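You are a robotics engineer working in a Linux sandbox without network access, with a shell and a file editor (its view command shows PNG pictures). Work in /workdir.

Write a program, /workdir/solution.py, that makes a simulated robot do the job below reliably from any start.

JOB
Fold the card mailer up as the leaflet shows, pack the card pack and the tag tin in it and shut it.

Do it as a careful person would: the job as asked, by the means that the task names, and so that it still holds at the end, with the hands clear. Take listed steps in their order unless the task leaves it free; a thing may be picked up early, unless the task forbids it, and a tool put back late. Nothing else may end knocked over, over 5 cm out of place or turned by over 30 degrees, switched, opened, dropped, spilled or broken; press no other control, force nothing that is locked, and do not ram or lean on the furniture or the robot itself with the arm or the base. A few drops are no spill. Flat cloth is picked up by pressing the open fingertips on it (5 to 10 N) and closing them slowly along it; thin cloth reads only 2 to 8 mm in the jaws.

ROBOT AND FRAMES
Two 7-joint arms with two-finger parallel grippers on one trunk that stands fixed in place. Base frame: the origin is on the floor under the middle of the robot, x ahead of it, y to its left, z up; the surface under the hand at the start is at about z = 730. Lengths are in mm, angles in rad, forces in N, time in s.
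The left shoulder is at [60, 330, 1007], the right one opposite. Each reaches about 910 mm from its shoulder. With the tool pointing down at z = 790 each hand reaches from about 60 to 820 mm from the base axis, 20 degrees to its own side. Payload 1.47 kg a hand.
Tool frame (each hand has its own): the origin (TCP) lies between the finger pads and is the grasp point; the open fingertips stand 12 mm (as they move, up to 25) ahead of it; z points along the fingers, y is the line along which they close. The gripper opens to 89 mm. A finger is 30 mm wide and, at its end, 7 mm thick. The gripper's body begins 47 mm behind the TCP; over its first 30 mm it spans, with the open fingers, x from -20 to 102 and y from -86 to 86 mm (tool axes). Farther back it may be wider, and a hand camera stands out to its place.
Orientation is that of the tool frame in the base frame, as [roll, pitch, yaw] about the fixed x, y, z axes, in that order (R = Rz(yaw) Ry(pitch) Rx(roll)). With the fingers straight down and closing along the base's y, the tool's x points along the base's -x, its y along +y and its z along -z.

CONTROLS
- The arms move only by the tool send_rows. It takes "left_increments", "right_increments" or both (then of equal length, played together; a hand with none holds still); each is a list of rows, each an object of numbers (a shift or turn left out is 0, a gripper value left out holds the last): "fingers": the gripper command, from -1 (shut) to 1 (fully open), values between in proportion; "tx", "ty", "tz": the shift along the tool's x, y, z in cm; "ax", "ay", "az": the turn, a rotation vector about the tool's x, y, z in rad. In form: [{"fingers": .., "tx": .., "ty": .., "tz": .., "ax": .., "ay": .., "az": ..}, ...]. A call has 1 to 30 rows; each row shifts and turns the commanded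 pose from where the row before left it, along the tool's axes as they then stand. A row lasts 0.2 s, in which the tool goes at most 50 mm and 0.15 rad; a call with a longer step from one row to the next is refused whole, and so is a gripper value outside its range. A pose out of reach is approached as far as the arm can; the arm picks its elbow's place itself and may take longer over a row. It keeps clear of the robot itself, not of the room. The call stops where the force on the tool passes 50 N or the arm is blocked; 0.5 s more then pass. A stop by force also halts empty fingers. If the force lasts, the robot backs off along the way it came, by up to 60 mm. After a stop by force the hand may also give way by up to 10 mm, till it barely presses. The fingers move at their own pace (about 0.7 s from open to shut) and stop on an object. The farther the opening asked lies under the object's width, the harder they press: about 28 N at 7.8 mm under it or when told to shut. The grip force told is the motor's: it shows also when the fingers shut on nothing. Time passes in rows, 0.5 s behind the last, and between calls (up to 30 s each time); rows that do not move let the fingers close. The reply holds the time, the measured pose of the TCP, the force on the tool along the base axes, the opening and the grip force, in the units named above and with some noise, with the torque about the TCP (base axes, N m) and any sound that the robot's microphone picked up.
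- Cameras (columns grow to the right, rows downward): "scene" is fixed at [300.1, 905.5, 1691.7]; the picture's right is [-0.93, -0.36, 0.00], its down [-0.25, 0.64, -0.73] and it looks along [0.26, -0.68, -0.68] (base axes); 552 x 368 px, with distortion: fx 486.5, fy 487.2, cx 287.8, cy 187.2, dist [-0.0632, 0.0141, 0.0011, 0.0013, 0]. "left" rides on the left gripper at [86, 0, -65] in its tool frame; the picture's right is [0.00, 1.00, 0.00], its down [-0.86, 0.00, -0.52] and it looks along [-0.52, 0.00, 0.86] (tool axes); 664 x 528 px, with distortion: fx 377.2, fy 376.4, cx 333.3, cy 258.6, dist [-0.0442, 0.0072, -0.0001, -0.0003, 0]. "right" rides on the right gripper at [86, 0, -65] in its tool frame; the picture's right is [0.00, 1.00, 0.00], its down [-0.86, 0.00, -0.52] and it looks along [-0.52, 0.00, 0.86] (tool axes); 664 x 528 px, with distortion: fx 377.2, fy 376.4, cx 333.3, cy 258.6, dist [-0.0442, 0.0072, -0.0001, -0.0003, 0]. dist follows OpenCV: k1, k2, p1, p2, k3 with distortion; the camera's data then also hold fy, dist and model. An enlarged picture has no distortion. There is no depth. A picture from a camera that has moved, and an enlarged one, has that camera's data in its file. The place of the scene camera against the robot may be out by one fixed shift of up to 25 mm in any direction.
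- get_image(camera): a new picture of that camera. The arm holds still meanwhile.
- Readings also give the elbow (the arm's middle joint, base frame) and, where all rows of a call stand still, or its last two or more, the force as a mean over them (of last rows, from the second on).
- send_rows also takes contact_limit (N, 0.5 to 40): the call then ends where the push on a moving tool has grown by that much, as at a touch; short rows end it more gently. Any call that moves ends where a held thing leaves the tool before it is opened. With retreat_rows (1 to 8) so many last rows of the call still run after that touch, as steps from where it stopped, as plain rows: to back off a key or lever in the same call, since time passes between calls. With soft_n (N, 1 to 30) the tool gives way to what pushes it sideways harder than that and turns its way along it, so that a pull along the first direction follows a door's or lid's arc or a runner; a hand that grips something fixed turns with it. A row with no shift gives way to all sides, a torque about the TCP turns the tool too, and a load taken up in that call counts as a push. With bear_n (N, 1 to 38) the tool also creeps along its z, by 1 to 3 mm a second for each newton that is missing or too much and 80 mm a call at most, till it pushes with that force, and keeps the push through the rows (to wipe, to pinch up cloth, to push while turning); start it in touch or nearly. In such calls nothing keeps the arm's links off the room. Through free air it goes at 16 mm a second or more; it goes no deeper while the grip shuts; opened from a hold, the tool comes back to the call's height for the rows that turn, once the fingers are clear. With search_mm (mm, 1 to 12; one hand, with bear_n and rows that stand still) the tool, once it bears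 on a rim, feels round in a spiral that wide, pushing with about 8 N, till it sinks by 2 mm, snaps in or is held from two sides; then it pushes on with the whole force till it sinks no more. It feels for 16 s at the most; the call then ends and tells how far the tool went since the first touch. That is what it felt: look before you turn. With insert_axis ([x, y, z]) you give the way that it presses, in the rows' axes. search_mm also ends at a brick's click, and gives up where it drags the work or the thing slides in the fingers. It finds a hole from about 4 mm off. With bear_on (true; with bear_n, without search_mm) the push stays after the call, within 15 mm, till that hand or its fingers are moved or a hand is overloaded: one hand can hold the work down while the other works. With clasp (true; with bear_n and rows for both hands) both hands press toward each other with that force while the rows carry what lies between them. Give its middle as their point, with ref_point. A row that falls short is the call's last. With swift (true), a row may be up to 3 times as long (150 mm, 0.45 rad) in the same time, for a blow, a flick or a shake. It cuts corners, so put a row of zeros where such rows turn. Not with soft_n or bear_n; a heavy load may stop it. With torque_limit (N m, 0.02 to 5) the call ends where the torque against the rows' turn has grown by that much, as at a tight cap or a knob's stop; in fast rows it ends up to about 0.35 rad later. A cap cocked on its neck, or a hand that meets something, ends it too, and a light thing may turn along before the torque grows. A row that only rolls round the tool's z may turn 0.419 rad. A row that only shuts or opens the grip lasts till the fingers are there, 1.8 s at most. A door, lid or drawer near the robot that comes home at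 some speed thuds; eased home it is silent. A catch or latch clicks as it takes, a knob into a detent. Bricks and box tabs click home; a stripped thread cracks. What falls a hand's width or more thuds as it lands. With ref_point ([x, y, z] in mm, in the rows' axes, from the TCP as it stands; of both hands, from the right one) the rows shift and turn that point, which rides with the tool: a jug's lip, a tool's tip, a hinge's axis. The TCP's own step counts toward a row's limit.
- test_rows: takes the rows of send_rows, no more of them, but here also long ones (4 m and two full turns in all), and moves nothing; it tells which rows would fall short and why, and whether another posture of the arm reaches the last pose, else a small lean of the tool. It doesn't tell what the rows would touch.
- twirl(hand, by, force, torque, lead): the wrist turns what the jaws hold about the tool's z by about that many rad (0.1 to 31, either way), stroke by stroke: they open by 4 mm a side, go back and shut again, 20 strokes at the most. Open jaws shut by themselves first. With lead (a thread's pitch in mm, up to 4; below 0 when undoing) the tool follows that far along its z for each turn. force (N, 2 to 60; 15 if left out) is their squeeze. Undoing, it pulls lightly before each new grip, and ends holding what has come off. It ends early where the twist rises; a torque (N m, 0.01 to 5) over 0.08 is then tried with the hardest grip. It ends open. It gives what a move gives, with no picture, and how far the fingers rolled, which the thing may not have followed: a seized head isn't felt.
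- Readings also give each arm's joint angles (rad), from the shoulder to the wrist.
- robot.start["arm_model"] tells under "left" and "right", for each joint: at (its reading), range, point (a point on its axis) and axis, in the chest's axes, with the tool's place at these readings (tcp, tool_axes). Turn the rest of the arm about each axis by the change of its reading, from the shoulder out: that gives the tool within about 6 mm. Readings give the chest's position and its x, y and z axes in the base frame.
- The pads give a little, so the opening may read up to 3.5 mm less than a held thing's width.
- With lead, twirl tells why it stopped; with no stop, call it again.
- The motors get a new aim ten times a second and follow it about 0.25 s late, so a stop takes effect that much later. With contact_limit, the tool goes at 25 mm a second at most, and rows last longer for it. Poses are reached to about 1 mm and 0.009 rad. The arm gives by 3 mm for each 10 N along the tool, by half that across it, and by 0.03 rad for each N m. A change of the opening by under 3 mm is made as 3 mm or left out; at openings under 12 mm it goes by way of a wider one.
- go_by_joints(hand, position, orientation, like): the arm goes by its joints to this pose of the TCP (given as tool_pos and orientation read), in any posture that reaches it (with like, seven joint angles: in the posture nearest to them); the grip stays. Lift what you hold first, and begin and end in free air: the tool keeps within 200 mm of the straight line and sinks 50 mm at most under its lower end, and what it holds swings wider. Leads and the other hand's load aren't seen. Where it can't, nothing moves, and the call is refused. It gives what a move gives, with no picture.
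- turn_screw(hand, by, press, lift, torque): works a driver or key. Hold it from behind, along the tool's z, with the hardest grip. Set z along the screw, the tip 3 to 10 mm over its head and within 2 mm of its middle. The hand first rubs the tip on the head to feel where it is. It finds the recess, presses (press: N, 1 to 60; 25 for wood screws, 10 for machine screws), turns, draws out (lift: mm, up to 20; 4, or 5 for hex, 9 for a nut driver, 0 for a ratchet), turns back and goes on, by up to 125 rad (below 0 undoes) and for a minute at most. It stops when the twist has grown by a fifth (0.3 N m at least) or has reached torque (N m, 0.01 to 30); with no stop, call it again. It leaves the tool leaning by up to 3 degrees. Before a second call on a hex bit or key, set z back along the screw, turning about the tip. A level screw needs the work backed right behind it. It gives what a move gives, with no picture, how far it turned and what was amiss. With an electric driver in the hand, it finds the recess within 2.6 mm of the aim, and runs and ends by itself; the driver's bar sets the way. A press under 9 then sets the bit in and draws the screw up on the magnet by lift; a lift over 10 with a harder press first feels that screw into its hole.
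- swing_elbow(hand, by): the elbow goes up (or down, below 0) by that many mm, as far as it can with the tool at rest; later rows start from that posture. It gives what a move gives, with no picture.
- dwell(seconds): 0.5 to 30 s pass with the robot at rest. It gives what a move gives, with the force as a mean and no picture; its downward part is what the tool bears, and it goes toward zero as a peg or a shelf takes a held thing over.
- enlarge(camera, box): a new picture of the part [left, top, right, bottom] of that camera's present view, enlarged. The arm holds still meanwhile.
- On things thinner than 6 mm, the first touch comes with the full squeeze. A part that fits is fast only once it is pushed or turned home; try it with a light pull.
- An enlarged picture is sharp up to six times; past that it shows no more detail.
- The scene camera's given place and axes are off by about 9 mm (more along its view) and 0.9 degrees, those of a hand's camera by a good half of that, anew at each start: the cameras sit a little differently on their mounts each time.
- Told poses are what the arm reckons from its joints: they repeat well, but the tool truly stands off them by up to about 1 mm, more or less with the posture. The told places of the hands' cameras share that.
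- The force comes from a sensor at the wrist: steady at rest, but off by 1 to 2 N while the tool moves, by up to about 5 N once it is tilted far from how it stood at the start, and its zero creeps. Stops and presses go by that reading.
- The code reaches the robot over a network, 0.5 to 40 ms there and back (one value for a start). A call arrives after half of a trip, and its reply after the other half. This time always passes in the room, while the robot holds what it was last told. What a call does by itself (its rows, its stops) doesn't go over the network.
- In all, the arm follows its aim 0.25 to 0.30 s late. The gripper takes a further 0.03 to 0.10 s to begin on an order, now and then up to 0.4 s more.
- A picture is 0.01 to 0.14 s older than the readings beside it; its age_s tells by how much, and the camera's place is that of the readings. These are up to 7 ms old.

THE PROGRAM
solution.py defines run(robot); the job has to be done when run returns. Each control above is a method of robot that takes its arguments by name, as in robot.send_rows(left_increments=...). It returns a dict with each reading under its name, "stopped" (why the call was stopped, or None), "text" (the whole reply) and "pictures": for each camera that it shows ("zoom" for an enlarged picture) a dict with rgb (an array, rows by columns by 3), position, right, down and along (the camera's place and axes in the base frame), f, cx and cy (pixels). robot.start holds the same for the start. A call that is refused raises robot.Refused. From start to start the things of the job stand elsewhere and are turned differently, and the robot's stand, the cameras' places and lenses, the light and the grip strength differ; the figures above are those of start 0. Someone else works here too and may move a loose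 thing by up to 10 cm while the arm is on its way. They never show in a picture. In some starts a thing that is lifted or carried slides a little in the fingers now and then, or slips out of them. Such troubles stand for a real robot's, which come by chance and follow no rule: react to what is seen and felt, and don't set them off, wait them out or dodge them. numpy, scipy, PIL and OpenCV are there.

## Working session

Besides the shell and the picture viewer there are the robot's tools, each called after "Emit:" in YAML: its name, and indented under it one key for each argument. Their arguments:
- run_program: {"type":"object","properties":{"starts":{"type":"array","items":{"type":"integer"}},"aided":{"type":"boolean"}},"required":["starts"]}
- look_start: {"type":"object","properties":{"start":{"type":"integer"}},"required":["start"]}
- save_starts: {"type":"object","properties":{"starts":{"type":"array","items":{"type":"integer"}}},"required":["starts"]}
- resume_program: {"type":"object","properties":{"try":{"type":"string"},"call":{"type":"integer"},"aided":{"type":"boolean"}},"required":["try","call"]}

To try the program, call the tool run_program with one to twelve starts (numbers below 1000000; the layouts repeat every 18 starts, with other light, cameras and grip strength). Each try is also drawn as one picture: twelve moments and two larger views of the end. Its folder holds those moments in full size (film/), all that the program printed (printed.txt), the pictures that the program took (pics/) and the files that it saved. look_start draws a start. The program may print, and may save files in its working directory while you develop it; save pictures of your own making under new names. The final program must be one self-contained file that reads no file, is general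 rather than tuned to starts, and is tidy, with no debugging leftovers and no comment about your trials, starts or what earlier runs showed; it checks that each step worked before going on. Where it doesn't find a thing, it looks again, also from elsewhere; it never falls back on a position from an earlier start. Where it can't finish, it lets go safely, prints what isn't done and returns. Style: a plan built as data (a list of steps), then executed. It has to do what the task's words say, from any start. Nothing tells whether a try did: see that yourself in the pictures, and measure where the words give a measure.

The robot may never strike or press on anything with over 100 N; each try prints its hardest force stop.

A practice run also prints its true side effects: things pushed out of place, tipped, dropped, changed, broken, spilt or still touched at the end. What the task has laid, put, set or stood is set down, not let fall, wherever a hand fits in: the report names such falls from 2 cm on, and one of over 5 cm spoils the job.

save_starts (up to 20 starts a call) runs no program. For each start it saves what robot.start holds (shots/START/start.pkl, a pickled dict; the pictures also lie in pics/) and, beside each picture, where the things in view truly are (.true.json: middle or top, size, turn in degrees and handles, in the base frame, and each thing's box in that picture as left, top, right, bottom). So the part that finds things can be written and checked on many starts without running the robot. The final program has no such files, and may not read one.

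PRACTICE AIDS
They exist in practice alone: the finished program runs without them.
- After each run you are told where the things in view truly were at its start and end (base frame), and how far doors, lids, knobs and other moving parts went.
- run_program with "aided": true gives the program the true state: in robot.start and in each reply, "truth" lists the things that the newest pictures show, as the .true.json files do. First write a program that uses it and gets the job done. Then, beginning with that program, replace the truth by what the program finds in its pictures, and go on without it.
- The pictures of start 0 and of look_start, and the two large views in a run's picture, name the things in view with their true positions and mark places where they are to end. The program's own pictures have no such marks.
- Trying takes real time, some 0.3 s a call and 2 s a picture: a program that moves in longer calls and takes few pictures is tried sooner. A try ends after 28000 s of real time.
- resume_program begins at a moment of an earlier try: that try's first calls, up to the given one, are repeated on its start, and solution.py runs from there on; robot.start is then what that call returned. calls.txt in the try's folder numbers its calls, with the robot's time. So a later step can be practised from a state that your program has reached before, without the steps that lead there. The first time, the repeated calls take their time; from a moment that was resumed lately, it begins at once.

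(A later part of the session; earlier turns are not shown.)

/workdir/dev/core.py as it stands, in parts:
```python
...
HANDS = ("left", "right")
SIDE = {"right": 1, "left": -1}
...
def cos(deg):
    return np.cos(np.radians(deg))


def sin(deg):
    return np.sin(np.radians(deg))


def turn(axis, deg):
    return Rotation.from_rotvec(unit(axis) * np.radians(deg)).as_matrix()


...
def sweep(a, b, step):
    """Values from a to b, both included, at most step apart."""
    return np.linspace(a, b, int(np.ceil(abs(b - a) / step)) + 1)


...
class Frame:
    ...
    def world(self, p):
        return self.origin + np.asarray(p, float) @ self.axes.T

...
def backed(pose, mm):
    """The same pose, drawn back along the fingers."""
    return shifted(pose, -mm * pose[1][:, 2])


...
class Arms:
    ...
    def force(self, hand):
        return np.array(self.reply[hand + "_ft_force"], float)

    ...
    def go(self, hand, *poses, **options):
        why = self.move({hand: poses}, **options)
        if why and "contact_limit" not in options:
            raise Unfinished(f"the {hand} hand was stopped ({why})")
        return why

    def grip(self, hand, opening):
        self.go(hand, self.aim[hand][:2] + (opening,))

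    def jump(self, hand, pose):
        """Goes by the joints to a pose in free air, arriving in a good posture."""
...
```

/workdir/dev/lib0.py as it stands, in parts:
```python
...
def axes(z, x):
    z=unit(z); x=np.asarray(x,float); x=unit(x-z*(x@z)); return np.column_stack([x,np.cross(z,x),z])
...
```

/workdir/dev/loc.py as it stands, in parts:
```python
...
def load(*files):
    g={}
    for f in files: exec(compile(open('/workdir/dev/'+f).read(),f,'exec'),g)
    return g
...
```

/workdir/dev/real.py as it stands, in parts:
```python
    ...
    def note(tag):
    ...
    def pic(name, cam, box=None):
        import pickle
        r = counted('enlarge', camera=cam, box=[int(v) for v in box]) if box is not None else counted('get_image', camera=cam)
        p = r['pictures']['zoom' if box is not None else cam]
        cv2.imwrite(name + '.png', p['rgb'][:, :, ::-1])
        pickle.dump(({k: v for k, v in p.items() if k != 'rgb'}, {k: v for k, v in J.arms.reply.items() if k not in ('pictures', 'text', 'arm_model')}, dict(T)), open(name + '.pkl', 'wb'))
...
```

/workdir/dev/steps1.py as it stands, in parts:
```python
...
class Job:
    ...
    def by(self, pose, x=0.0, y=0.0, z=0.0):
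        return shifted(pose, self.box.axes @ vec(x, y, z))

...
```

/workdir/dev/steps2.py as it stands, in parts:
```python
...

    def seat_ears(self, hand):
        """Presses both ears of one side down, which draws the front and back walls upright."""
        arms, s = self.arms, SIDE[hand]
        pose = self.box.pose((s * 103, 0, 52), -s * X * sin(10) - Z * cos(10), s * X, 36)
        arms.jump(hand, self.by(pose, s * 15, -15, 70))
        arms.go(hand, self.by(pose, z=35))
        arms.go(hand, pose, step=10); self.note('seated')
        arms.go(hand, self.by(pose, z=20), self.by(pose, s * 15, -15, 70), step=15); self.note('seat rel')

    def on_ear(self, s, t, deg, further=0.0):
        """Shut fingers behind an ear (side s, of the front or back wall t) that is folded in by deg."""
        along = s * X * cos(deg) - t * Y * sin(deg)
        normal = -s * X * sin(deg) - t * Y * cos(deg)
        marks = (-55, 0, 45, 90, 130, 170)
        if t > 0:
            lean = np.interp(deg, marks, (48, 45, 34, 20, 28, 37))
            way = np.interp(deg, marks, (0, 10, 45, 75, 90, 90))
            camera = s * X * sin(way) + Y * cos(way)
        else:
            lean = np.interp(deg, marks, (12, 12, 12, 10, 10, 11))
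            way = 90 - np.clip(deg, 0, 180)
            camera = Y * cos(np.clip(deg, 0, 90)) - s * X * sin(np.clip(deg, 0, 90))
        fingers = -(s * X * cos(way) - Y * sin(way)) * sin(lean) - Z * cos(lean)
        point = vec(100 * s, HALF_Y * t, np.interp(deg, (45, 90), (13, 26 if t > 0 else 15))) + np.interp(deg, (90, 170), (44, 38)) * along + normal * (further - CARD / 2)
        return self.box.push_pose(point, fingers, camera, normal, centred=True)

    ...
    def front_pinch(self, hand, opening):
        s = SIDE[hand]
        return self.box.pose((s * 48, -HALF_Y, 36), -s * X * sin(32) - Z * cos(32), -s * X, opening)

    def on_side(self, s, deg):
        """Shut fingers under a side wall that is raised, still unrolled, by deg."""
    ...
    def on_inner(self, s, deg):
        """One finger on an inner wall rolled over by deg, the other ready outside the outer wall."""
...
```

```bash
cd /workdir; cat dev/real.py dev/sim.py dev/model.py dev/loc.py dev/vt.py; cat /tmp/t.py /tmp/t2.py
```

```text
def dev_job(robot):
    import os
    robot.start.setdefault('arm_model', ARM); robot.start.setdefault('chest position', [0, 0, 1007])
    J = Job(robot); n = [0]; T = {}; call = J.arms.call
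    def upd(r): T.update({t['name'].replace('card mailer ', ''): t for t in r.get('truth', [])})
    def counted(c, **a):
        r = call(c, **a); n[0] += 1; upd(r)
        if r['stopped'] and 'as much as' not in r['stopped']: print('STOP', r['stopped'][:120])
        return r
    J.arms.call = counted; upd(robot.start); J.T = T; J.mute = ()
    def true_box():
        m = T['card mailer']; return Frame(m['centre'][0], m['centre'][1], m['yaw'])
    def note(tag):
        if tag in J.mute: return
        if tag in ('jump', 'jumps'): return
        m = T['card mailer']; d = J.box.local(m['centre']); r = J.arms.reply
        a = {''.join(w[0] for w in k.split()): t['now'] for k, t in T.items() if 'now' in t}
        ch = ' '.join(f'{k}={v:.0f}' for k, v in sorted(a.items()) if abs(v - note.a.get(k, 0)) > 1.5)
        note.a.update({k: v for k, v in a.items() if abs(v - note.a.get(k, 0)) > 1.5})
        fo = ' '.join(h[0] + ','.join(f'{v:.0f}' for v in J.box.axes.T @ J.arms.force(h)) for h in HANDS if np.linalg.norm(J.arms.force(h)) > 2.5)
        lim = ' '.join(f'{h[0]}J{i + 1}!' for h in HANDS for i, (q, g) in enumerate(zip(r[h + '_joint angles'], ARM[h]['range'])) if min(q - g[0], g[1] - q) < 0.2)
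        print(f"{n[0]} {tag} d={d[0]:.0f},{d[1]:.0f},{wrap(m['yaw'] - J.box.yaw):.0f}" + (f" t{m['tilt']}" if m['tilt'] else ''), ch, fo, lim)
    note.a = {}
    def look(): J.box = true_box()
    def pic(name, cam, box=None):
        import pickle
        r = counted('enlarge', camera=cam, box=[int(v) for v in box]) if box is not None else counted('get_image', camera=cam)
        p = r['pictures']['zoom' if box is not None else cam]
        cv2.imwrite(name + '.png', p['rgb'][:, :, ::-1])
        pickle.dump(({k: v for k, v in p.items() if k != 'rgb'}, {k: v for k, v in J.arms.reply.items() if k not in ('pictures', 'text', 'arm_model')}, dict(T)), open(name + '.pkl', 'wb'))
    J.note, J.true_box, J.pic = note, true_box, pic
    J.tlook = look
    look()
    return J
"""local stand-in for the robot: MuJoCo card + floating grippers, arms checked kinematically"""
import numpy as np, mujoco, cv2, sys, pickle
from scipy.spatial.transform import Rotation as Rot, Slerp
sys.path.insert(0,'/workdir/dev')
from model import *
from arm import ARM
exec(open('/workdir/dev/lib0.py').read().split('HANDS=')[0].replace('def tip_ahead','def _ta')); exec(open('/workdir/dev/lib1.py').read().split('def jump')[0])
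HANDS=('left','right'); T2=1.35
def f(a,k=1e-3): return ' '.join(f'{v*k:.6g}' for v in np.ravel(a))
def build(o,yaw,edge,pack,tin,mu,mupad):
    meshes=[]
    def mesh(v,name,attr=''):
        meshes.append(f'<mesh name="m{len(meshes)}" vertex="{f(v)}"/>'); return f'<geom name="{name}.{len(meshes)}" type="mesh" mesh="m{len(meshes)-1}" {attr}/>'
    def box(x,y,z,name,attr=''):
        meshes.append(''); lo,hi=np.array([x,y,z],float).T
        return f'<geom name="{name}.{len(meshes)}" type="box" pos="{f((lo+hi)/2)}" size="{f(abs(hi-lo)/2)}" {attr}/>'
    P=panels(); card=f'density="148" friction="{mu}" contype="1" conaffinity="15"'
    def body(p):
        n,par,h,e,out,L=p; out=np.array(out,float); zz=(-T2,T2)
        if n=='base':
            g=box((-94.5,94.5),(-61.5,61.5),zz,n,card)
            for s in(1,-1):
                g+=box((s*99.5,s*103.2),(-61.5,61.5),zz,n,card)
                for y in((-61.5,-46),(-20,20),(46,61.5)): g+=box((s*94.5,s*99.5),y,zz,n,card)
        elif len(out)==4 and n[1:]!='inner': g=box(out[[0,2],0],out[[0,2],1],zz,n,card)
        else: g=mesh([(x,y,z) for x,y in out for z in zz],n,card)
        if n[1:]=='inner':
            for y in((23,42),(-42,-23)): g+=box((e[0]*233.9,e[0]*236.2),y,(-1.1,1.1),n+'tab',card)
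        j='<freejoint name="box"/>' if par is None else f'<joint name="{n}" pos="{f((*h,0))}" axis="{f(np.cross((*e,0),(0,0,1)),1)}" armature="2e-5" damping="0.004" frictionloss="{8e-5*L}" solreffriction="0.004 1" solimpfriction="0.999 0.999 0.001" range="-150 177"/>'
        at=f'pos="{f((o[0],o[1],730+T2))}" euler="0 0 {yaw}"' if par is None else ''
        return f'<body name="{n}" {at}>{j}{g}'+''.join(body(q) for q in P if q[1]==n)+'</body>'
    B=body(P[0]); G=''; EQ=''; AC=''
    for k,h in enumerate(HANDS):
        c=f'mass="0" friction="{mu}" contype="{2<<k}" conaffinity="{15-(2<<k)}"'; H=h[0].upper()+'_'
        parts=gripper_parts(88.9); g=''.join(mesh(v,H+n,c) for n,v in parts[12:])
            pp=parts[6*i:6*i+6]; t=tip_ahead(88.9); hw=44.45; I='<inertial pos="0 0 0" mass="0.03" diaginertia="2e-5 2e-5 2e-5"/>'
            J=lambda n,y,z:f'<joint name="{H}{n}{i}" pos="{f((0,s*y,z))}" axis="{s} 0 0" armature="0.003" damping="0.05"/>'
            plate=[(x,s*y,z) for y,r in((hw+2,0),(hw+5.5,0),(hw+7.5,2)) for x,z in((-15,t-40),(15,t-40),(15,t-3),(12,t-r),(-12,t-r),(-15,t-3))]
            fg=mesh(plate,H+'plate',c)+box((-14.5,14.5),(s*(hw+.4),s*(hw+2)),(t-39,t-.2),H+'pad',c.replace(f'friction="{mu}"',f'friction="{mupad}"'))+mesh(pp[1][1],H+'bar',c)+mesh(pp[2][1],H+'link',c)
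            g+=f'<body gravcomp="1">{I}{J("k",35,-90.9)}{mesh(pp[3][1],H+"knuckle",c)}{mesh(pp[4][1],H+"knuckle",c)}<body gravcomp="1">{I}{J("f",70.45,t-61)}{fg}</body></body><body gravcomp="1">{I}{J("i",20,-76)}{mesh(pp[5][1],H+"inner",c)}</body>'
            for n,sg in(('k',1),('f',-1),('i',1)):
                if (n,i)!=('k',0): EQ+=f'<joint joint1="{H}{n}{i}" joint2="{H}k0" polycoef="0 {sg} 0 0 0" solref="0.004 1" solimp="0.99 0.99 0.001"/>'
        G+=f'<body name="{h}_m" mocap="true" pos="0.4 {0.3-0.6*k} 1"/><body name="{h}" pos="0.4 {0.3-0.6*k} 1" gravcomp="1"><freejoint name="{h}"/><inertial pos="0 0 0" mass="1" diaginertia="0.01 0.01 0.01"/>{g}</body>'
        EQ+=f'<weld body1="{h}_m" body2="{h}" solref="-1100 -45" solimp="0.5 0.5 0.001" torquescale="2"/>'
        AC+=f'<position joint="{H}k0" kp="45" kv="0.5" forcerange="-3 3"/>'
    ob='contype="8" conaffinity="15" friction="0.5"'
    xml=f'''<mujoco><option timestep="0.002" integrator="implicitfast" cone="elliptic" impratio="20"><flag multiccd="enable"/></option><compiler boundinertia="1e-9"/>
<default><geom solref="0.005 1" solimp="0.98 0.995 0.001"/></default><asset>{"".join(meshes)}</asset><worldbody>
<geom name="table" type="box" pos="{f((edge+350,0,710))}" size="0.35 0.7 0.02" friction="0.45" priority="1" contype="8" conaffinity="15"/>{B}{G}
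<body name="pack" pos="{f((pack[0],pack[1],739))}" euler="0 0 {pack[2]}"><freejoint/><geom name="pack" type="box" size="0.048 0.027 0.009" mass="0.07" {ob}/></body>
<body name="tin" pos="{f((tin[0],tin[1],739))}"><freejoint/><geom name="tin" type="cylinder" size="0.026 0.009" mass="0.03" {ob}/></body>
</worldbody><equality>{EQ}</equality><actuator>{AC}</actuator></mujoco>'''
    return mujoco.MjModel.from_xml_string(xml)
def segdist(a,b,c,d):
    t=np.linspace(0,1,12)[:,None]; return np.linalg.norm((a+(b-a)*t)[:,None]-(c+(d-c)*t)[None],axis=2).min()
class Refused(Exception): pass
class Sim:
    Refused=Refused
    def __init__(s,o=(460,0),yaw=-90,edge=310,pack=(540,400,0),tin=(560,-300),mu=0.5,mupad=0.9):
        s.m=m=build(o,yaw,edge,pack,tin,mu,mupad); s.d=d=mujoco.MjData(m); s.edge=edge
        P=panels()[1:]; s.names=[p[0] for p in P]; s.L=np.array([p[5] for p in P])
        s.j=np.array([m.joint(n).id for n in s.names]); s.qa=m.jnt_qposadr[s.j]; s.mx=np.zeros(len(P)); s.rest=np.zeros(len(P))
        s.kin={h:Kin(ARM[h],V(0,0,1007)) for h in HANDS}; s.cmd={}; s.q={}; s.w={h:88.9 for h in HANDS}; s.wn=dict(s.w)
        s.gn=[m.geom(i).name.split('.')[0] for i in range(m.ngeom)]; s.touch={}; s.lint={}; s.frames=[]; s.film=None; s.n=0
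        for k,h in enumerate(HANDS):
            p,R=V(430,180-360*k,1040),axes((0,0,-1),(-1,0,0)); s.cmd[h]=(p,R); s.q[h]=s.kin[h].ik(p,R,ARM[h]['at'])[0]
            a=m.joint(h).qposadr[0]; d.qpos[a:a+3]=p/1e3; d.qpos[a+3:a+7]=Rot.from_matrix(R).as_quat(scalar_first=True)
        s.play({},0.1); s.start=s.reply(); s.start['arm_model']=ARM
    def save(s,name): pickle.dump({k:v for k,v in s.__dict__.items() if k not in('kin','frames')},open(f'/tmp/sim_{name}.pkl','wb'))
    def load(s,name): s.__dict__.update(pickle.load(open(f'/tmp/sim_{name}.pkl','rb'))); s.start=s.reply(); s.start['arm_model']=ARM; s.touch={}; s.lint={}
    def angles(s): return dict(zip(s.names,np.degrees(s.d.qpos[s.qa])))
    def crease(s):
        a=np.degrees(s.d.qpos[s.qa]); s.mx=np.maximum(s.mx,abs(a)); sb=np.interp(s.mx,[0,29,140,160,172,180],[15,15,73,76,81,83])
        s.rest=np.clip(s.rest,a-sb,a+sb); s.m.jnt_stiffness[s.j]=1.27e-3*s.L/np.radians(sb); s.m.qpos_spring[s.qa]=np.radians(s.rest)
    def forces(s):
        F={h:np.zeros(3) for h in HANDS}; c6=np.zeros(6); pair={}
        for i in range(s.d.ncon):
            c=s.d.contact[i]; a,b=s.gn[c.geom1],s.gn[c.geom2]
            if '_' not in a+b: continue
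            mujoco.mj_contactForce(s.m,s.d,i,c6); fw=c6[:3]@c.frame.reshape(3,3)
            for n,sg in((a,-1),(b,1)):
                if n[1]=='_': F['left' if n[0]=='L' else 'right']+=sg*fw
            k=a+'>'+b if a[1]=='_' else b+'>'+a; pair[k]=pair.get(k,0)+c6[0]
        for k,v in pair.items():
            if v>0.05: s.touch[k]=max(s.touch.get(k,0),v)
        return F
    def meas(s,h): b=s.d.body(h); return b.xpos*1e3, b.xmat.reshape(3,3).copy()
    def opening(s,h): return 2*(9+55*np.sin(0.7005-s.d.joint(h[0].upper()+'_k0').qpos[0]))
    def play(s,to,T,stop=None):
        n=int(round(T/0.02)); fr=dict(s.cmd); rv={h:Rot.from_matrix(fr[h][1].T@to[h][1]).as_rotvec() for h in to}
        for i in range(1,n+1):
            for k,h in enumerate(HANDS):
                if h in to: s.cmd[h]=(fr[h][0]+(to[h][0]-fr[h][0])*i/n, fr[h][1]@Rot.from_rotvec(rv[h]*i/n).as_matrix())
                if h in to or s.d.time==0: s.d.mocap_pos[k]=s.cmd[h][0]/1e3; s.d.mocap_quat[k]=Rot.from_matrix(s.cmd[h][1]).as_quat(scalar_first=True)
                s.wn[h]+=np.clip(s.w[h]-s.wn[h],-2.5,2.5); s.d.ctrl[k]=0.7005-np.arcsin(((s.wn[h] if s.wn[h]>0.1 else -5)/2-9)/55)
            s.crease(); mujoco.mj_step(s.m,s.d,10)
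            if s.film and s.d.time>=s.film[0]: s.film[0]=s.d.time+s.film[1]; s.frames.append(s.draw())
            if i%5==0 or stop:
                F=s.forces()
                if max(np.linalg.norm(v) for v in F.values())>50: return 'stopped: force over 50 N'
                if stop and stop(F): return 'stopped: as much as was asked'
    def low(s,k,v): s.lint[k]=min(s.lint.get(k,1e9),v)
    def check(s,hs):
        seg={}
        for h in HANDS:
            K=s.kin[h]
            if h in hs:
                q,e=K.ik(*s.cmd[h],s.q[h],n=15); s.low(h[0]+'.jump',-abs(q-s.q[h]).max()*10); s.q[h]=q
                if e>3e-3: s.low(h[0]+'.REACH',-e*300)
                mg=np.minimum(q-K.rng[:,0],K.rng[:,1]-q); s.low(f'{h[0]}.J{mg.argmin()+1}',mg.min()*10)
            p,R,P,A=K.fk(s.q[h]); z=R[:,2]; W=P[4]; fl=p-150*z
            seg[h]=[(P[1],P[3],55),(P[3],W,48),(W,p-247*z,45),(p-247*z,fl,42),(fl,p-80*z,45)]
            if h in hs:
                s.low(h[0]+'.table',min(min(a[2],b[2])-r for a,b,r in seg[h][1:4])-730)
                pts=np.vstack([v for n,v in gripper_parts(s.wn[h])])@R.T+p
                s.low(h[0]+'.platform',np.maximum(pts[:,0]-165,pts[:,2]-745).min()+30)
                s.low(h[0]+'.leaflet',min(((s.edge+450-b[0])*0.85+(b[2]-730)*0.5-r) for a,b,r in seg[h]))
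                lid=s.d.body('tuck'); tp=np.array([(x,y,0) for x in(-87,-40,0,40,87) for y in(250,300)])@lid.xmat.reshape(3,3).T+lid.xpos*1e3
                s.low(h[0]+'.lid',min(segdist(a,b,t,t)-r for a,b,r in seg[h][1:4] for t in tp)+20)
        s.low('arms',min(segdist(a,b,c,d)-r-t for a,b,r in seg['left'][:4] for c,d,t in seg['right'])); s.seg=seg
    def reply(s,stopped=None):
        r=dict(clock=s.d.time,stopped=stopped,text=stopped or '',pictures={}); F=s.forces()
        for h in HANDS:
            p,R=s.meas(h); r.update({h+'_tool_pos':list(p),h+'_orientation':list(Rot.from_matrix(R).as_euler('xyz')),h+'_ft_force':list(np.round(F[h],1)),h+'_opening':max(0,s.opening(h)),h+'_joint angles':list(s.q[h])})
        b=s.d.body('base'); R=b.xmat.reshape(3,3); r['sim']=dict(o=b.xpos*1e3,yaw=np.degrees(np.arctan2(R[1,0],R[0,0])),tilt=np.degrees(np.arccos(min(1,R[2,2]))),angles=s.angles(),edge=s.edge,pack=(s.d.body('pack').xpos*1e3,np.degrees(np.arctan2(s.d.body('pack').xmat[3],s.d.body('pack').xmat[0]))),tin=s.d.body('tin').xpos*1e3)
        return r
    def send_rows(s,left_increments=None,right_increments=None,contact_limit=None,**kw):
        assert not kw,kw
        rows={h:r for h,r in zip(HANDS,(left_increments,right_increments)) if r}; N=len(next(iter(rows.values()))); assert 1<=N<=30; F0=s.forces(); why=None
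        stop=(lambda F:any(np.linalg.norm(F[h]-F0[h])>contact_limit for h in rows)) if contact_limit else None
        for i in range(N):
            to={}; T=0.2
            for h,rr in rows.items():
                r=rr[i]; t=V(*[r.get(k,0) for k in('tx','ty','tz')])*10; a=V(*[r.get(k,0) for k in('ax','ay','az')])
                assert np.linalg.norm(t)<=50.01 and np.linalg.norm(a)<=(0.1501 if abs(a[:2]).max()>1e-9 or t.any() else 0.419),(t,a)
                p,R=s.cmd[h]; to[h]=(p+R@t,R@Rot.from_rotvec(a).as_matrix())
                if contact_limit: T=max(T,np.linalg.norm(t)/25)
                if 'fingers' in r:
                    s.w[h]=(r['fingers']+1)*44.45
                    if not t.any() and not a.any(): T=max(T,abs(s.w[h]-s.wn[h])/125)
            why=s.play(to,T,stop); s.check(rows)
            if why:
                why+=f' in row {i+1} '
                for h in rows: s.cmd[h]=s.meas(h)
                break
        s.play({h:s.cmd[h] for h in rows},0.4); s.n+=1
        return s.reply(why)
    def go_by_joints(s,hand,position,orientation,like=None):
        K=s.kin[hand]; q1,e=K.ik(V(*position),Rot.from_euler('xyz',orientation).as_matrix(),like or s.q[hand]); q0=s.q[hand].copy()
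        if e>2e-3: raise Refused('out of reach')
        n=int(abs(q1-q0).max()/0.15)+3
        for i in range(1,n+1):
            s.q[hand]=q0+(q1-q0)*i/n; why=s.play({hand:K.fk(s.q[hand])[:2]},0.1); s.check([hand])
        s.play({},0.4); return s.reply(why)
    def dwell(s,seconds): s.play({},seconds); return s.reply()
    def report(s):
        t=' '.join(f'{k}:{v:.0f}' for k,v in s.touch.items()); l=' '.join(f'{k}={v:.0f}' for k,v in s.lint.items() if (v<(-5 if 'jump' in k else 8 if '.J' in k else 30))); s.touch={}; s.lint={}
        return t+(' !! '+l if l else '')
    view=(35,30,1.0,(0,0,60))
    def draw(s,view=None):
        az,el,sc,c=view or s.view; b=s.d.body('base'); c=V(b.xpos[0]*1e3+c[1],b.xpos[1]*1e3-c[0],730+c[2]); az,el=np.radians([az,el])
        al=V(np.cos(az)*np.cos(el),np.sin(az)*np.cos(el),-np.sin(el)); ri=V(np.sin(az),-np.cos(az),0); dn=np.cross(al,ri); W,H=400,300
        from scipy.spatial import ConvexHull
        im=np.full((H,W,3),245,np.uint8); Z=np.full((H,W),1e9); m,d=s.m,s.d; yy,xx=np.mgrid[:H,:W]
            n=s.gn[g]; z=m.geom_size[g]
            if m.geom_type[g]==7: i=m.geom_dataid[g]; v=m.mesh_vert[m.mesh_vertadr[i]:m.mesh_vertadr[i]+m.mesh_vertnum[i]]
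            elif m.geom_type[g]==6: v=np.array([(a,b,e) for a in(-1,1) for b in(-1,1) for e in(-1,1)])*z
            else: v=np.array([(z[0]*np.cos(a),z[0]*np.sin(a),e*z[1]) for a in np.arange(12)*np.pi/6 for e in(-1,1)])
            v=(v@d.geom_xmat[g].reshape(3,3).T+d.geom_xpos[g])*1e3-c; u=np.stack([v@ri*sc+W/2,v@dn*sc+H/2,v@al*sc],1); Hh=ConvexHull(u)
            col=V(200,120,60) if n[:2]=='L_' else V(70,70,200) if n[:2]=='R_' else V(225,225,225) if n=='table' else V(90,190,90) if n in('pack','tin') else V(110,170,215)*(0.85 if 'ear' in n or 'wing' in n or 'inner' in n or n=='tuck' else 1)
            for t,e in zip(Hh.simplices,Hh.equations):
                if e[2]>-1e-3: continue
                k=np.zeros((H,W),np.uint8); cv2.fillConvexPoly(k,np.round(u[t,:2]*4).astype(np.int32),1,shift=2); k=k>0
                zz=np.clip(-(e[0]*xx[k]+e[1]*yy[k]+e[3])/e[2],u[t,2].min(),u[t,2].max()); ok=zz<Z[k]; iy,ix=yy[k][ok],xx[k][ok]; Z[iy,ix]=zz[ok]
                im[iy,ix]=col*(0.55+0.45*abs(e[:3]@unit((0.4,0.6,0.7))))
        cv2.putText(im,f'{d.time:.1f}',(3,14),0,0.5,(0,0,0),1); return im
    def sheet(s,name='/tmp/a.png',n=9,cols=3):
        fr=s.frames if len(s.frames)<=n else [s.frames[int(i)] for i in np.linspace(0,len(s.frames)-1,n)]
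        fr=fr+[fr[0]*0]*(-len(fr)%cols); cv2.imwrite(name,np.vstack([np.hstack(fr[i:i+cols]) for i in range(0,len(fr),cols)]))
"""geometry shared by the local simulator"""
import numpy as np
def tip_ahead(w):
    s=(w/2-9)/55; return 55*np.sqrt(1-s*s)-29.9
def gripper_parts(w):
    """convex parts in the tool frame: name, 8+ vertices"""
    def box(x,y,z): return np.array([(a,b,c) for a in x for b in y for c in z],float)
    def prism(yz,hx): return np.array([(a,y,z) for a in(-hx,hx) for y,z in yz],float)
    t=tip_ahead(w); h=w/2; out=[]
    a=np.arctan2(h-9,t+29.9); el=np.array([35,-91])+56*np.array([np.sin(a+0.426),np.cos(a+0.426)])
    for s in(1,-1):
        S=np.array([1,s,1])
        out+=[('plate',box((-15,15),(h+.5,h+7.5),(t-40,t))*S),('bar',box((-8,8),(h+7,h+12.5),(t-42,t-8))*S),
              ('link',prism([(h+5,t-44),(h+13,t-40),(h+32,t-59),(h+27,t-67),(h+6,t-51)],12)*S),
              ('knuckle',prism([(h+31,t-58),(h+21,t-63),el-(8,6),el],6)*S),('knuckle',prism([el,el-(3,8),(35,-97),(33,-85)],6)*S),
              ('inner',prism([(h+16,t-49),(h+6,t-43),(14,-73),(25,-80)],13)*S)]
    out+=[('body',np.vstack([box((-20,20),(-40,40),(-47,)),box((-28,28),(-48,48),(-95,)),box((-37,37),(-37,37),(-150,))])),
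          ('blackbox',box((-53,-28),(-20,20),(-125,-74))),('camera',box((70,103),(-14,14),(-88,-57))),
          ('bracket',np.vstack([box((70,80),(-8,8),(-85,)),box((30,40),(-8,8),(-135,-120))]))]
    return out
def panels():
    """name, parent, hinge point, outward direction, outline, crease length"""
    def rect(x0,x1,y0,y1): return [(x0,y0),(x1,y0),(x1,y1),(x0,y1)]
    P=[('base',None,(0,0),None,rect(-103.2,103.2,-61.5,61.5),0),
       ('front','base',(0,-61.5),(0,-1),rect(-100,100,-124.5,-61.5),200),
       ('back','base',(0,61.5),(0,1),rect(-100,100,61.5,124.6),200),
       ('lid','back',(0,124.6),(0,1),rect(-92,92,124.6,244.5),185),
       ('tuck','lid',(0,244.5),(0,1),[(-87.5,244.5),(87.5,244.5),(87.5,283),(82,296),(70,301),(-70,301),(-82,296),(-87.5,283)],175)]
    ear=[(100,64.5),(157,66),(157,106.5),(132.5,120.8),(100,123)]
    wing=[(92,127),(106,131),(122,146),(146,178),(146,219),(92,237)]
    for n,s in(('r',1),('l',-1)):
        m=lambda p,t=1:[(s*x,t*y) for x,y in p]
        P+=[(n+'fear','front',(s*100,0),(s,0),m(ear,-1),58),(n+'bear','back',(s*100,0),(s,0),m(ear),58),
            (n+'wing','lid',(s*92,0),(s,0),m(wing),110),
            (n+'outer','base',(s*103.2,0),(s,0),m(rect(103.2,166.2,-63,63)),123),
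            (n+'top',n+'outer',(s*166.2,0),(s,0),m(rect(166.2,172.6,-60,60)),120),
            (n+'inner',n+'top',(s*172.6,0),(s,0),m([(172.6,-59),(233.9,-56),(233.9,56),(172.6,59)]),118)]
    return P
import sys,time; sys.path.insert(0,'/workdir/dev')
import sim as SM, numpy as np
def load(*files):
    g={}
    for f in files: exec(compile(open('/workdir/dev/'+f).read(),f,'exec'),g)
    return g
def make(g,S,quiet=False):
    S.start['chest position']=[0,0,1007]
    J=g['Job'](S)
    def note(tag):
        r=S.reply(); m=r['sim']; F=J.box
        d=F.local(m['o']); a=' '.join(f'{k}={v:.0f}' for k,v in m['angles'].items() if abs(v)>1.5)
        fo=' '.join(h[0]+str(np.round(F.axes.T@r[h+'_ft_force']).astype(int)) for h in SM.HANDS if np.linalg.norm(r[h+'_ft_force'])>0.5)
        rep=S.report()
        if not quiet or '!!' in rep: print(f"{r['clock']:.0f} {tag}: d={d[0]:.0f},{d[1]:.0f},{(m['yaw']-F.yaw+180)%360-180:.1f} t={m['tilt']:.0f} {a} {fo} | {rep}")
        if S.shots: S.frames.append(S.draw())
    def look(err=(0,0,0)):
        m=S.reply()['sim']; J.box=g['Frame'](m['o'][0]+err[0],m['o'][1]+err[1],m['yaw']+err[2])
    S.shots=False; J.note=note; J.look=look; look()
    return J
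import pickle,time,sys
for f in ('core.py','eyes.py'): exec(compile(open('/workdir/dev/'+f).read(),f,'exec'))
np.set_printoptions(precision=2,suppress=True,linewidth=170)
def loadv(path,hand):
    c,r,T=pickle.load(open(path+'.pkl','rb')); c['rgb']=cv2.imread(path+'.png')[:,:,::-1]; v=View(hand,c); v.T=T; v.r=r; return v
def fine(T):
    P={'card mailer':(0,0),'front wall':(0,-93),'back wall':(0,93),'lid':(0,184.5),'tuck flap':(0,272.7)}
    for n,s in SIDE.items(): P.update({n+' outer wall':(s*134.7,0),n+' wall top':(s*169.5,0),n+' inner wall':(s*204.2,0),n+' front ear':(s*128.5,-93.5),n+' back ear':(s*128.5,93.5)})
    ks=[k for k in P if k in T]; m=T['card mailer']
    return least_squares(lambda v:np.ravel([Frame(*v).world((*P[k],0))[:2]-T[k]['centre'][:2] for k in ks]),[*m['centre'][:2],m['yaw']]).x
def draw(v,box,folds,edge=0,reach=3):
    im=v.picture['rgb'][:,:,::-1].copy(); o=Outline(v,box,folds,edge); o.match(reach); ok=o.found&(abs(o.misses(*fold(box,folds)))<1.5)
    for p,k in zip(v.project(o.point),ok): cv2.circle(im,tuple(int(a*4) for a in p),5,(0,200,0) if k else (0,0,255),-1,cv2.LINE_AA,2)
    return im
from loc import *
import sys
g=load('core.py','eyes.py','steps.py')
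for o,e in (((480,50),400),((330,0),250)):
    S=SM.Sim(o=o,edge=e); J=make(g,S,quiet=True); J.edge=e; n=J.note; J.note=lambda t:S.report(); J.lift_back(); J.lift_front(); J.note=n
    J=make(g,S); J.arms.reply=S.reply(); J.arms.aim={h:S.cmd[h]+(S.w[h],) for h in SM.HANDS}
    try:
        for h in SM.HANDS: J.arms.jump(h,J.look_pose(h))
        J.note('look'); J.hold_side('left'); J.note('held')
        J.crease_back(); J.front_x=-35; J.crease_front(); S.save('B2')
    except Exception as x: print(repr(x)); J.note('x')
from loc import *
g=load('core.py','steps.py')
S=SM.Sim(o=(460,0),edge=375); S.load('B2')
J=make(g,S); J.arms.reply=S.reply(); J.arms.aim={h:S.cmd[h]+(S.w[h],) for h in SM.HANDS}
J.fold_ears('right'); S.save('E1')
J.arms.go('left',J.by(J.arms.aim['left'],z=60)); J.look(); J.hold_side('right'); J.note('held'); J.fold_ears('left');J.arms.go('right',J.by(J.arms.aim['right'],z=60)); S.save('E2')
S.view=(20,25,1.0,(60,0,50)); S.shots=True
try: J.look(); J.fold_side('right'); S.save('S1'); J.look(); J.fold_side('left'); S.save('S2')
except Exception as x: print(repr(x)); J.note('x')
S.sheet(n=12,cols=4)
```

```bash
cd /workdir; python3 - <<'E'
p='dev/steps2.py'; s=open(p).read()
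a=s.index('    def seat_ears'); b=s.index('    def on_ear')
s=s[:a]+'''    def right_back(self, hand):
        """Pushes the lid forward by its wing until the back wall stands upright."""
        arms, s = self.arms, SIDE[hand]
        pose = self.box.pose((s * 122, 150, 135), -s * X * cos(20) - Z * sin(20), Z)
        arms.jump(hand, self.by(pose, s * 80, -40, 20))
        arms.go(hand, self.by(pose, s * 60), pose)
        arms.go(hand, self.by(pose, y=-110), step=25); self.note('pushed')
        arms.go(hand, self.by(pose, y=-50), self.by(pose, s * 80, -50), step=25); self.note('upright')

'''+s[b:]
open(p,'w').write(s)
E
dev/mk <<'E'
J.edge=300; J.tlook(); J.note('0'); s=1; hand,other='right','left'
over, under = J.front_pinch(other, 36), J.on_side(s, 14)
A.jump(other, backed(by(over, z=30), 50)); A.go(other, backed(over,45), over); A.grip(other,0); J.note('pinched')
J.right_back(hand)
A.jump(hand, by(under, s * 45, 0, 70)); A.go(hand, by(under, s * 45))
held = A.aim[other]; pivot = J.box.world((-s * 234, 0, 0)); tilt = turn(J.box.axes @ Y, -s * 6.5)
A.go(other, (pivot + tilt @ (held[0] - pivot), tilt @ held[1], 0), step=10, angle=0.04); J.note('tilted')
A.go(hand, under, step=20)
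A.go(other, held, by(held, z=-3), step=10, angle=0.04); J.note('down')
A.go(hand, *[J.on_side(s, a) for a in sweep(14, 90, 8)]); J.note('up')
A.go(hand, *[J.on_inner(s, a) for a in sweep(0, 60, 10)]); J.note('60')
for b in (75,90,105,120,135,150,165,180):
    A.go(hand, *[J.on_inner(s, a) for a in sweep(b-15, b, 5)]); J.note(str(b))
    if b in (90,135): J.pic(f'r{b}','right')
    if np.linalg.norm(A.force(hand))>25: break
J.pic('rend','right')
E
```

```text
(no output)
```

Emit:
resume_program:
  try: "024_start3"
  call: 125
  aided: true

```text
start 3: the program ran to its end; ended at 279 s after 25 calls; force stops 0; side effects: mailer front is still touched; mailer right side is still touched; mailer right inner is still touched; picture: runs/025_start3/film.png
truly, at the start (base frame, mm): card mailer middle [460.0, 53.0, 731.0], turned -94.0 degrees; card pack middle [536.0, 424.0, 739.0], turned -73.0 degrees; card mailer inside top [464.0, 53.0, 733.0], turned -94.0 degrees; tag tin middle [560.0, -211.0, 739.0], turned -87.0 degrees; card mailer left front ear middle [378.0, 187.0, 731.0], turned to -0.0 degrees (shut 90.0, open 0.0); card mailer left wall top middle [473.0, 222.0, 731.0], turned to 0.0 degrees (shut 90.0, open 0.0); card mailer left outer wall middle [470.0, 187.0, 731.0], turned to 0.0 degrees (shut 90.0, open 0.0); card mailer left inner wall middle [475.0, 256.0, 731.0], turned to 0.0 degrees (shut 90.0, open 0.0); card mailer right wall top middle [447.0, -117.0, 731.0], turned to 0.0 degrees (shut 90.0, open 0.0); card mailer right outer wall middle [449.0, -82.0, 731.0], turned to 0.0 degrees (shut 90.0, open 0.0); card mailer right back ear middle [541.0, -81.0, 731.0], turned to 0.0 degrees (shut 90.0, open 0.0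); card mailer right inner wall middle [444.0, -151.0, 731.0], turned to 0.0 degrees (shut 90.0, open 0.0); card mailer right front ear middle [359.0, -67.0, 731.0], turned to -0.0 degrees (shut 90.0, open 0.0); card mailer left back ear middle [561.0, 173.0, 731.0], turned to 0.0 degrees (shut 90.0, open 0.0); card mailer front wall middle [367.0, 60.0, 731.0], turned to 0.0 degrees (shut 90.0, open 0.0); card mailer right lid wing middle [636.0, -76.0, 731.0], turned to 0.0 degrees (shut 90.0, open 0.0)
truly, at the end (base frame, mm): card mailer middle [480.0, 52.0, 731.0], turned -88.0 degrees; card pack middle [536.0, 424.0, 739.0], turned -73.0 degrees; card mailer inside top [484.0, 52.0, 733.0], turned -88.0 degrees; tag tin middle [561.0, -210.0, 739.0], turned -87.0 degrees; card mailer right wall top middle [484.0, -49.0, 794.0], turned to 94.5 degrees (shut 90.0, open 0.0); card mailer right front ear middle [450.0, -49.0, 762.0], turned to 89.5 degrees (shut 90.0, open 0.0); card mailer right inner wall middle [483.0, -36.0, 765.0], turned to 67.8 degrees (shut 90.0, open 0.0); card mailer right outer wall middle [484.0, -52.0, 763.0], turned to 89.1 degrees (shut 90.0, open 0.0); card mailer left front ear middle [443.0, 151.0, 762.0], turned to 89.0 degrees (shut 90.0, open 0.0); card mailer right back ear middle [520.0, -47.0, 764.0], turned to 89.5 degrees (shut 90.0, open 0.0); card mailer front wall middle [419.0, 50.0, 763.0], turned to 89.8 degrees (shut 90.0, open 0.0); card mailer left back ear middle [513.0, 154.0, 764.0], turned to 88.3 degrees (shut 90.0, open 0.0); card mailer left outer wall middle [476.0, 187.0, 732.0], turned to 0.7 degrees (shut 90.0, open 0.0); card mailer right lid wing middle [549.0, -61.0, 855.0], turned to 9.3 degrees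 (shut 90.0, open 0.0); card mailer back wall middle [544.0, 54.0, 763.0], turned to 86.0 degrees (shut 90.0, open 0.0); card mailer left wall top middle [475.0, 222.0, 732.0], turned to 0.9 degrees (shut 90.0, open 0.0)
truly, parts that move: card mailer left front ear turns from 90 (shut) to 0 (open) degrees: -0 at the start, -17.7 to 172 on the way, 89 at the end; card mailer left wall top turns from 90 (shut) to 0 (open) degrees: 0 at the start, -0.8 to 0.9 on the way, 0.9 at the end; card mailer left outer wall turns from 90 (shut) to 0 (open) degrees: 0 at the start, -0.2 to 4.5 on the way, 0.7 at the end; card mailer left inner wall turns from 90 (shut) to 0 (open) degrees: 0 at the start, 0 to 0.9 on the way, 0.7 at the end; card mailer right wall top turns from 90 (shut) to 0 (open) degrees: 0 at the start, -0.7 to 98.7 on the way, 94.5 at the end; card mailer right outer wall turns from 90 (shut) to 0 (open) degrees: 0 at the start, 0 to 90.4 on the way, 89.1 at the end; card mailer right back ear turns from 90 (shut) to 0 (open) degrees: 0 at the start, -44.9 to 169.8 on the way, 89.5 at the end; card mailer right inner wall turns from 90 (shut) to 0 (open) degrees: 0 at the start, -0.1 to 67.8 on the way, 67.8 at the end
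0 0 d=0,0,0 fw=76 lbe=88 lfe=89 rbe=87 rfe=89 rlw=6  
3 pinched d=-1,-1,0 bw=72 fw=90  
6 pushed d=-0,-2,-1 t2 bw=92 fw=92 l=7 rlw=19  
7 upright d=-1,-1,0 bw=88 fw=90 l=1 rlw=9  
10 tilted d=-2,0,0 t9 bw=85 fw=84 low=4  
12 down d=-1,0,0 fw=90 low=1 riw=4 row=9 rwt=5 l-1,-1,8 
13 up d=-1,1,0 rbe=89 row=86 l-0,-1,7 
14 60 d=-2,2,1 riw=12 row=90 rwt=48 l-2,-0,6 r0,-1,3 
15 75 d=-2,2,1 rwt=66 l-1,-0,6 r1,-1,3 
16 90 d=-2,2,1 riw=11 rwt=82 l-1,-1,7 r0,-0,3 
18 105 d=-2,2,1 riw=16 rwt=90 l-1,0,6 r0,-0,4 
19 120 d=-2,2,0 riw=27 rwt=94 l-1,-1,7 r-0,-0,3 
20 135 d=-2,2,0 riw=39 rwt=98 l-1,-0,6 r-1,-1,3 
22 150 d=-1,2,0 riw=53 l-1,0,6 r-2,1,3 
23 165 d=-1,1,0 riw=63 l-1,-0,7 r-3,4,9 
24 180 d=0,0,0 riw=68 rwt=94 l1,-0,6 r-6,2,11
```

```bash
cd /workdir; tail -5 runs/025_start3/calls.txt | cut -c1-300; python3 - <<'E'
import cv2,numpy as np,pickle
d='runs/025_start3/'
c,r,T=pickle.load(open(d+'rend.pkl','rb')); print({k:v for k,v in r.items() if 'right' in k and 'joint' not in k})
cv2.imwrite('/tmp/a.png',np.hstack([cv2.imread(d+n+'.png') for n in('r135','rend')]))
E
```

```text
146 274.7 s get_image
147 276.0 s send_rows
148 277.4 s send_rows
149 278.8 s send_rows
150 278.8 s get_image
{'right_tool_pos': [464.4, -43.0, 781.5], 'right_orientation': [-3.119, -0.452, 0.023], 'right_ft_force': [2.2, 6.2, 11.3], 'right_torque': [0.39, -0.11, -0.22], 'right_opening': 22.5, 'right_gripper_force': 22.1, 'right_elbow': [112.8, -181.0, 1259.1]}
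```

View /tmp/a.png

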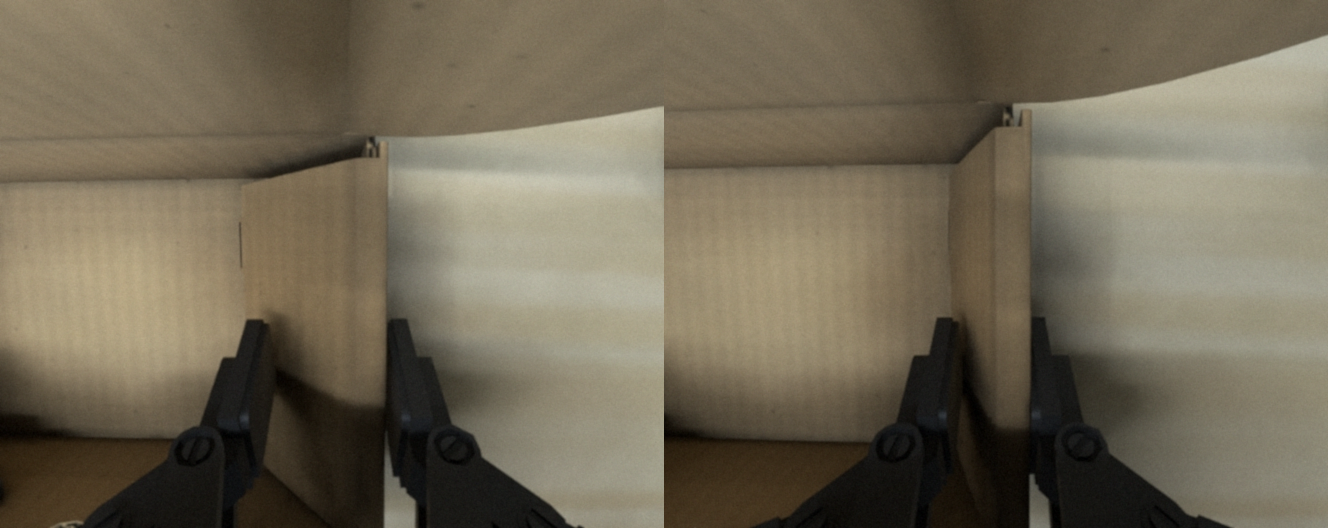

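```bash
cd /workdir; python3 - <<'E'
p='dev/real.py'; s=open(p).read()
s=s.replace("        return r\n    J.arms.call","        for k in r:\n            if 'sound' in k and r[k]: print('SOUND', str(r[k])[:100])\n        if 'click' in r['text'] or 'thud' in r['text']: i = max(r['text'].find('click'), r['text'].find('thud')); print('HEARD', repr(r['text'][max(0, i - 40):i + 50]))\n        return r\n    J.arms.call")
s=s.replace("""ch, fo, lim)""","""ch, fo, lim, *[f"{h[0]}w{r[h + '_opening']:.1f}" for h in HANDS if r[h + '_gripper_force'] > 8 and r[h + '_opening'] > 1])""")
open(p,'w').write(s)
E
dev/mk <<'E'
J.edge=300; J.tlook(); J.note('0'); s=1; hand,other='right','left'
A.aim[other]=A.aim[other][:2]+(0,)
done=lambda: J.T['card mailer right inner wall'.replace('card mailer ','')]['now']>84
A.grip(hand,0); J.note('shut')
if not done():
    A.grip(hand,30); A.go(hand,by(A.aim[hand],z=4)); A.grip(hand,0); J.note('again')
if not done():
    p,R,w=A.aim[hand]; c=p+R[:,2]*22
    for a in (4,8,12):
        t=turn(J.box.axes@Y,s*a); A.go(hand,(c+t@(p-c),t@R,0),angle=0.03); J.note(f'roll{a}')
    A.grip(hand,30); A.go(hand,(p,R,30))
if not done():
    A.go(hand,by(A.aim[hand],z=-12)); A.grip(hand,0); J.note('deep')
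A.grip(hand,30); J.note('open'); A.go(hand,by(A.aim[hand],-25,0,70)); J.note('up')
J.pic('rend','right')
E
```

```text
(no output)
```

Emit:
resume_program:
  try: "025_start3"
  call: 150
  aided: true

```text
start 3: the program ran to its end; ended at 286 s after 7 calls; force stops 0; side effects: mailer front is still touched; picture: runs/026_start3/film.png
truly, at the start (base frame, mm): card mailer middle [460.0, 53.0, 731.0], turned -94.0 degrees; card pack middle [536.0, 424.0, 739.0], turned -73.0 degrees; card mailer inside top [464.0, 53.0, 733.0], turned -94.0 degrees; tag tin middle [560.0, -211.0, 739.0], turned -87.0 degrees; card mailer left front ear middle [378.0, 187.0, 731.0], turned to -0.0 degrees (shut 90.0, open 0.0); card mailer left wall top middle [473.0, 222.0, 731.0], turned to 0.0 degrees (shut 90.0, open 0.0); card mailer left outer wall middle [470.0, 187.0, 731.0], turned to 0.0 degrees (shut 90.0, open 0.0); card mailer left inner wall middle [475.0, 256.0, 731.0], turned to 0.0 degrees (shut 90.0, open 0.0); card mailer right wall top middle [447.0, -117.0, 731.0], turned to 0.0 degrees (shut 90.0, open 0.0); card mailer right outer wall middle [449.0, -82.0, 731.0], turned to 0.0 degrees (shut 90.0, open 0.0); card mailer right back ear middle [541.0, -81.0, 731.0], turned to 0.0 degrees (shut 90.0, open 0.0); card mailer right inner wall middle [444.0, -151.0, 731.0], turned to 0.0 degrees (shut 90.0, open 0.0); card mailer right front ear middle [359.0, -67.0, 731.0], turned to -0.0 degrees (shut 90.0, open 0.0); card mailer left back ear middle [561.0, 173.0, 731.0], turned to 0.0 degrees (shut 90.0, open 0.0); card mailer front wall middle [367.0, 60.0, 731.0], turned to 0.0 degrees (shut 90.0, open 0.0); card mailer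 right lid wing middle [636.0, -76.0, 731.0], turned to 0.0 degrees (shut 90.0, open 0.0)
truly, at the end (base frame, mm): card mailer middle [481.0, 53.0, 732.0], turned -88.0 degrees; card pack middle [536.0, 424.0, 739.0], turned -73.0 degrees; card mailer inside top [485.0, 53.0, 733.0], turned -88.0 degrees; tag tin middle [561.0, -210.0, 739.0], turned -87.0 degrees; card mailer left front ear middle [443.0, 152.0, 762.0], turned to 89.0 degrees (shut 90.0, open 0.0); card mailer right wall top middle [484.0, -47.0, 795.0], turned to 80.0 degrees (shut 90.0, open 0.0); card mailer front wall middle [419.0, 51.0, 763.0], turned to 89.9 degrees (shut 90.0, open 0.0); card mailer right inner wall middle [484.0, -43.0, 765.0], turned to 99.2 degrees (shut 90.0, open 0.0); card mailer right front ear middle [450.0, -48.0, 762.0], turned to 89.6 degrees (shut 90.0, open 0.0); card mailer right outer wall middle [485.0, -50.0, 763.0], turned to 89.6 degrees (shut 90.0, open 0.0); card mailer right lid wing middle [547.0, -60.0, 855.0], turned to 9.3 degrees (shut 90.0, open 0.0); card mailer right back ear middle [520.0, -46.0, 763.0], turned to 89.5 degrees (shut 90.0, open 0.0); card mailer left back ear middle [512.0, 155.0, 763.0], turned to 88.2 degrees (shut 90.0, open 0.0); card mailer left outer wall middle [476.0, 188.0, 732.0], turned to 0.7 degrees (shut 90.0, open 0.0); card mailer lid middle [547.0, 56.0, 854.0], turned to 0.9 degrees (shut 90.0, open 0.0); card mailer left wall top middle [475.0, 223.0, 732.0], turned to 0.9 degrees (shut 90.0, open 0.0)
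truly, parts that move: card mailer left front ear turns from 90 (shut) to 0 (open) degrees: -0 at the start, -0 to 89 on the way, 89 at the end; card mailer left wall top turns from 90 (shut) to 0 (open) degrees: 0 at the start, -0.6 to 0.9 on the way, 0.9 at the end; card mailer left outer wall turns from 90 (shut) to 0 (open) degrees: 0 at the start, 0 to 4.5 on the way, 0.7 at the end; card mailer left inner wall turns from 90 (shut) to 0 (open) degrees: 0 at the start, 0 to 0.7 on the way, 0.7 at the end; card mailer right wall top turns from 90 (shut) to 0 (open) degrees: 0 at the start, -0.7 to 98.7 on the way, 80 at the end; card mailer right outer wall turns from 90 (shut) to 0 (open) degrees: 0 at the start, 0 to 90.4 on the way, 89.6 at the end; card mailer right back ear turns from 90 (shut) to 0 (open) degrees: 0 at the start, 0 to 90.1 on the way, 89.5 at the end; card mailer right inner wall turns from 90 (shut) to 0 (open) degrees: 0 at the start, 0 to 109.8 on the way, 99.2 at the end
0 0 d=0,0,0 bw=86 fw=90 lbe=88 lfe=89 rbe=90 rfe=90 riw=68 rlw=9 row=89 rwt=94 l1,-0,6 r-6,2,11  lw2.7 rw22.5
1 shut d=0,0,0  l1,-1,7 r-6,3,11  lw2.7 rw22.5
4 again d=1,1,0 riw=110 rwt=70 l3,0,5 r1,-0,8  lw2.7 rw9.6
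5 open d=0,1,0 riw=100 rwt=79 l2,-0,7  lw2.7
HEARD ' 1.0, 0.0], [-0.0001, 0.0, 1.0]]\nheard: click, click'
6 up d=-1,1,0  l-0,-0,6  lw2.7
```

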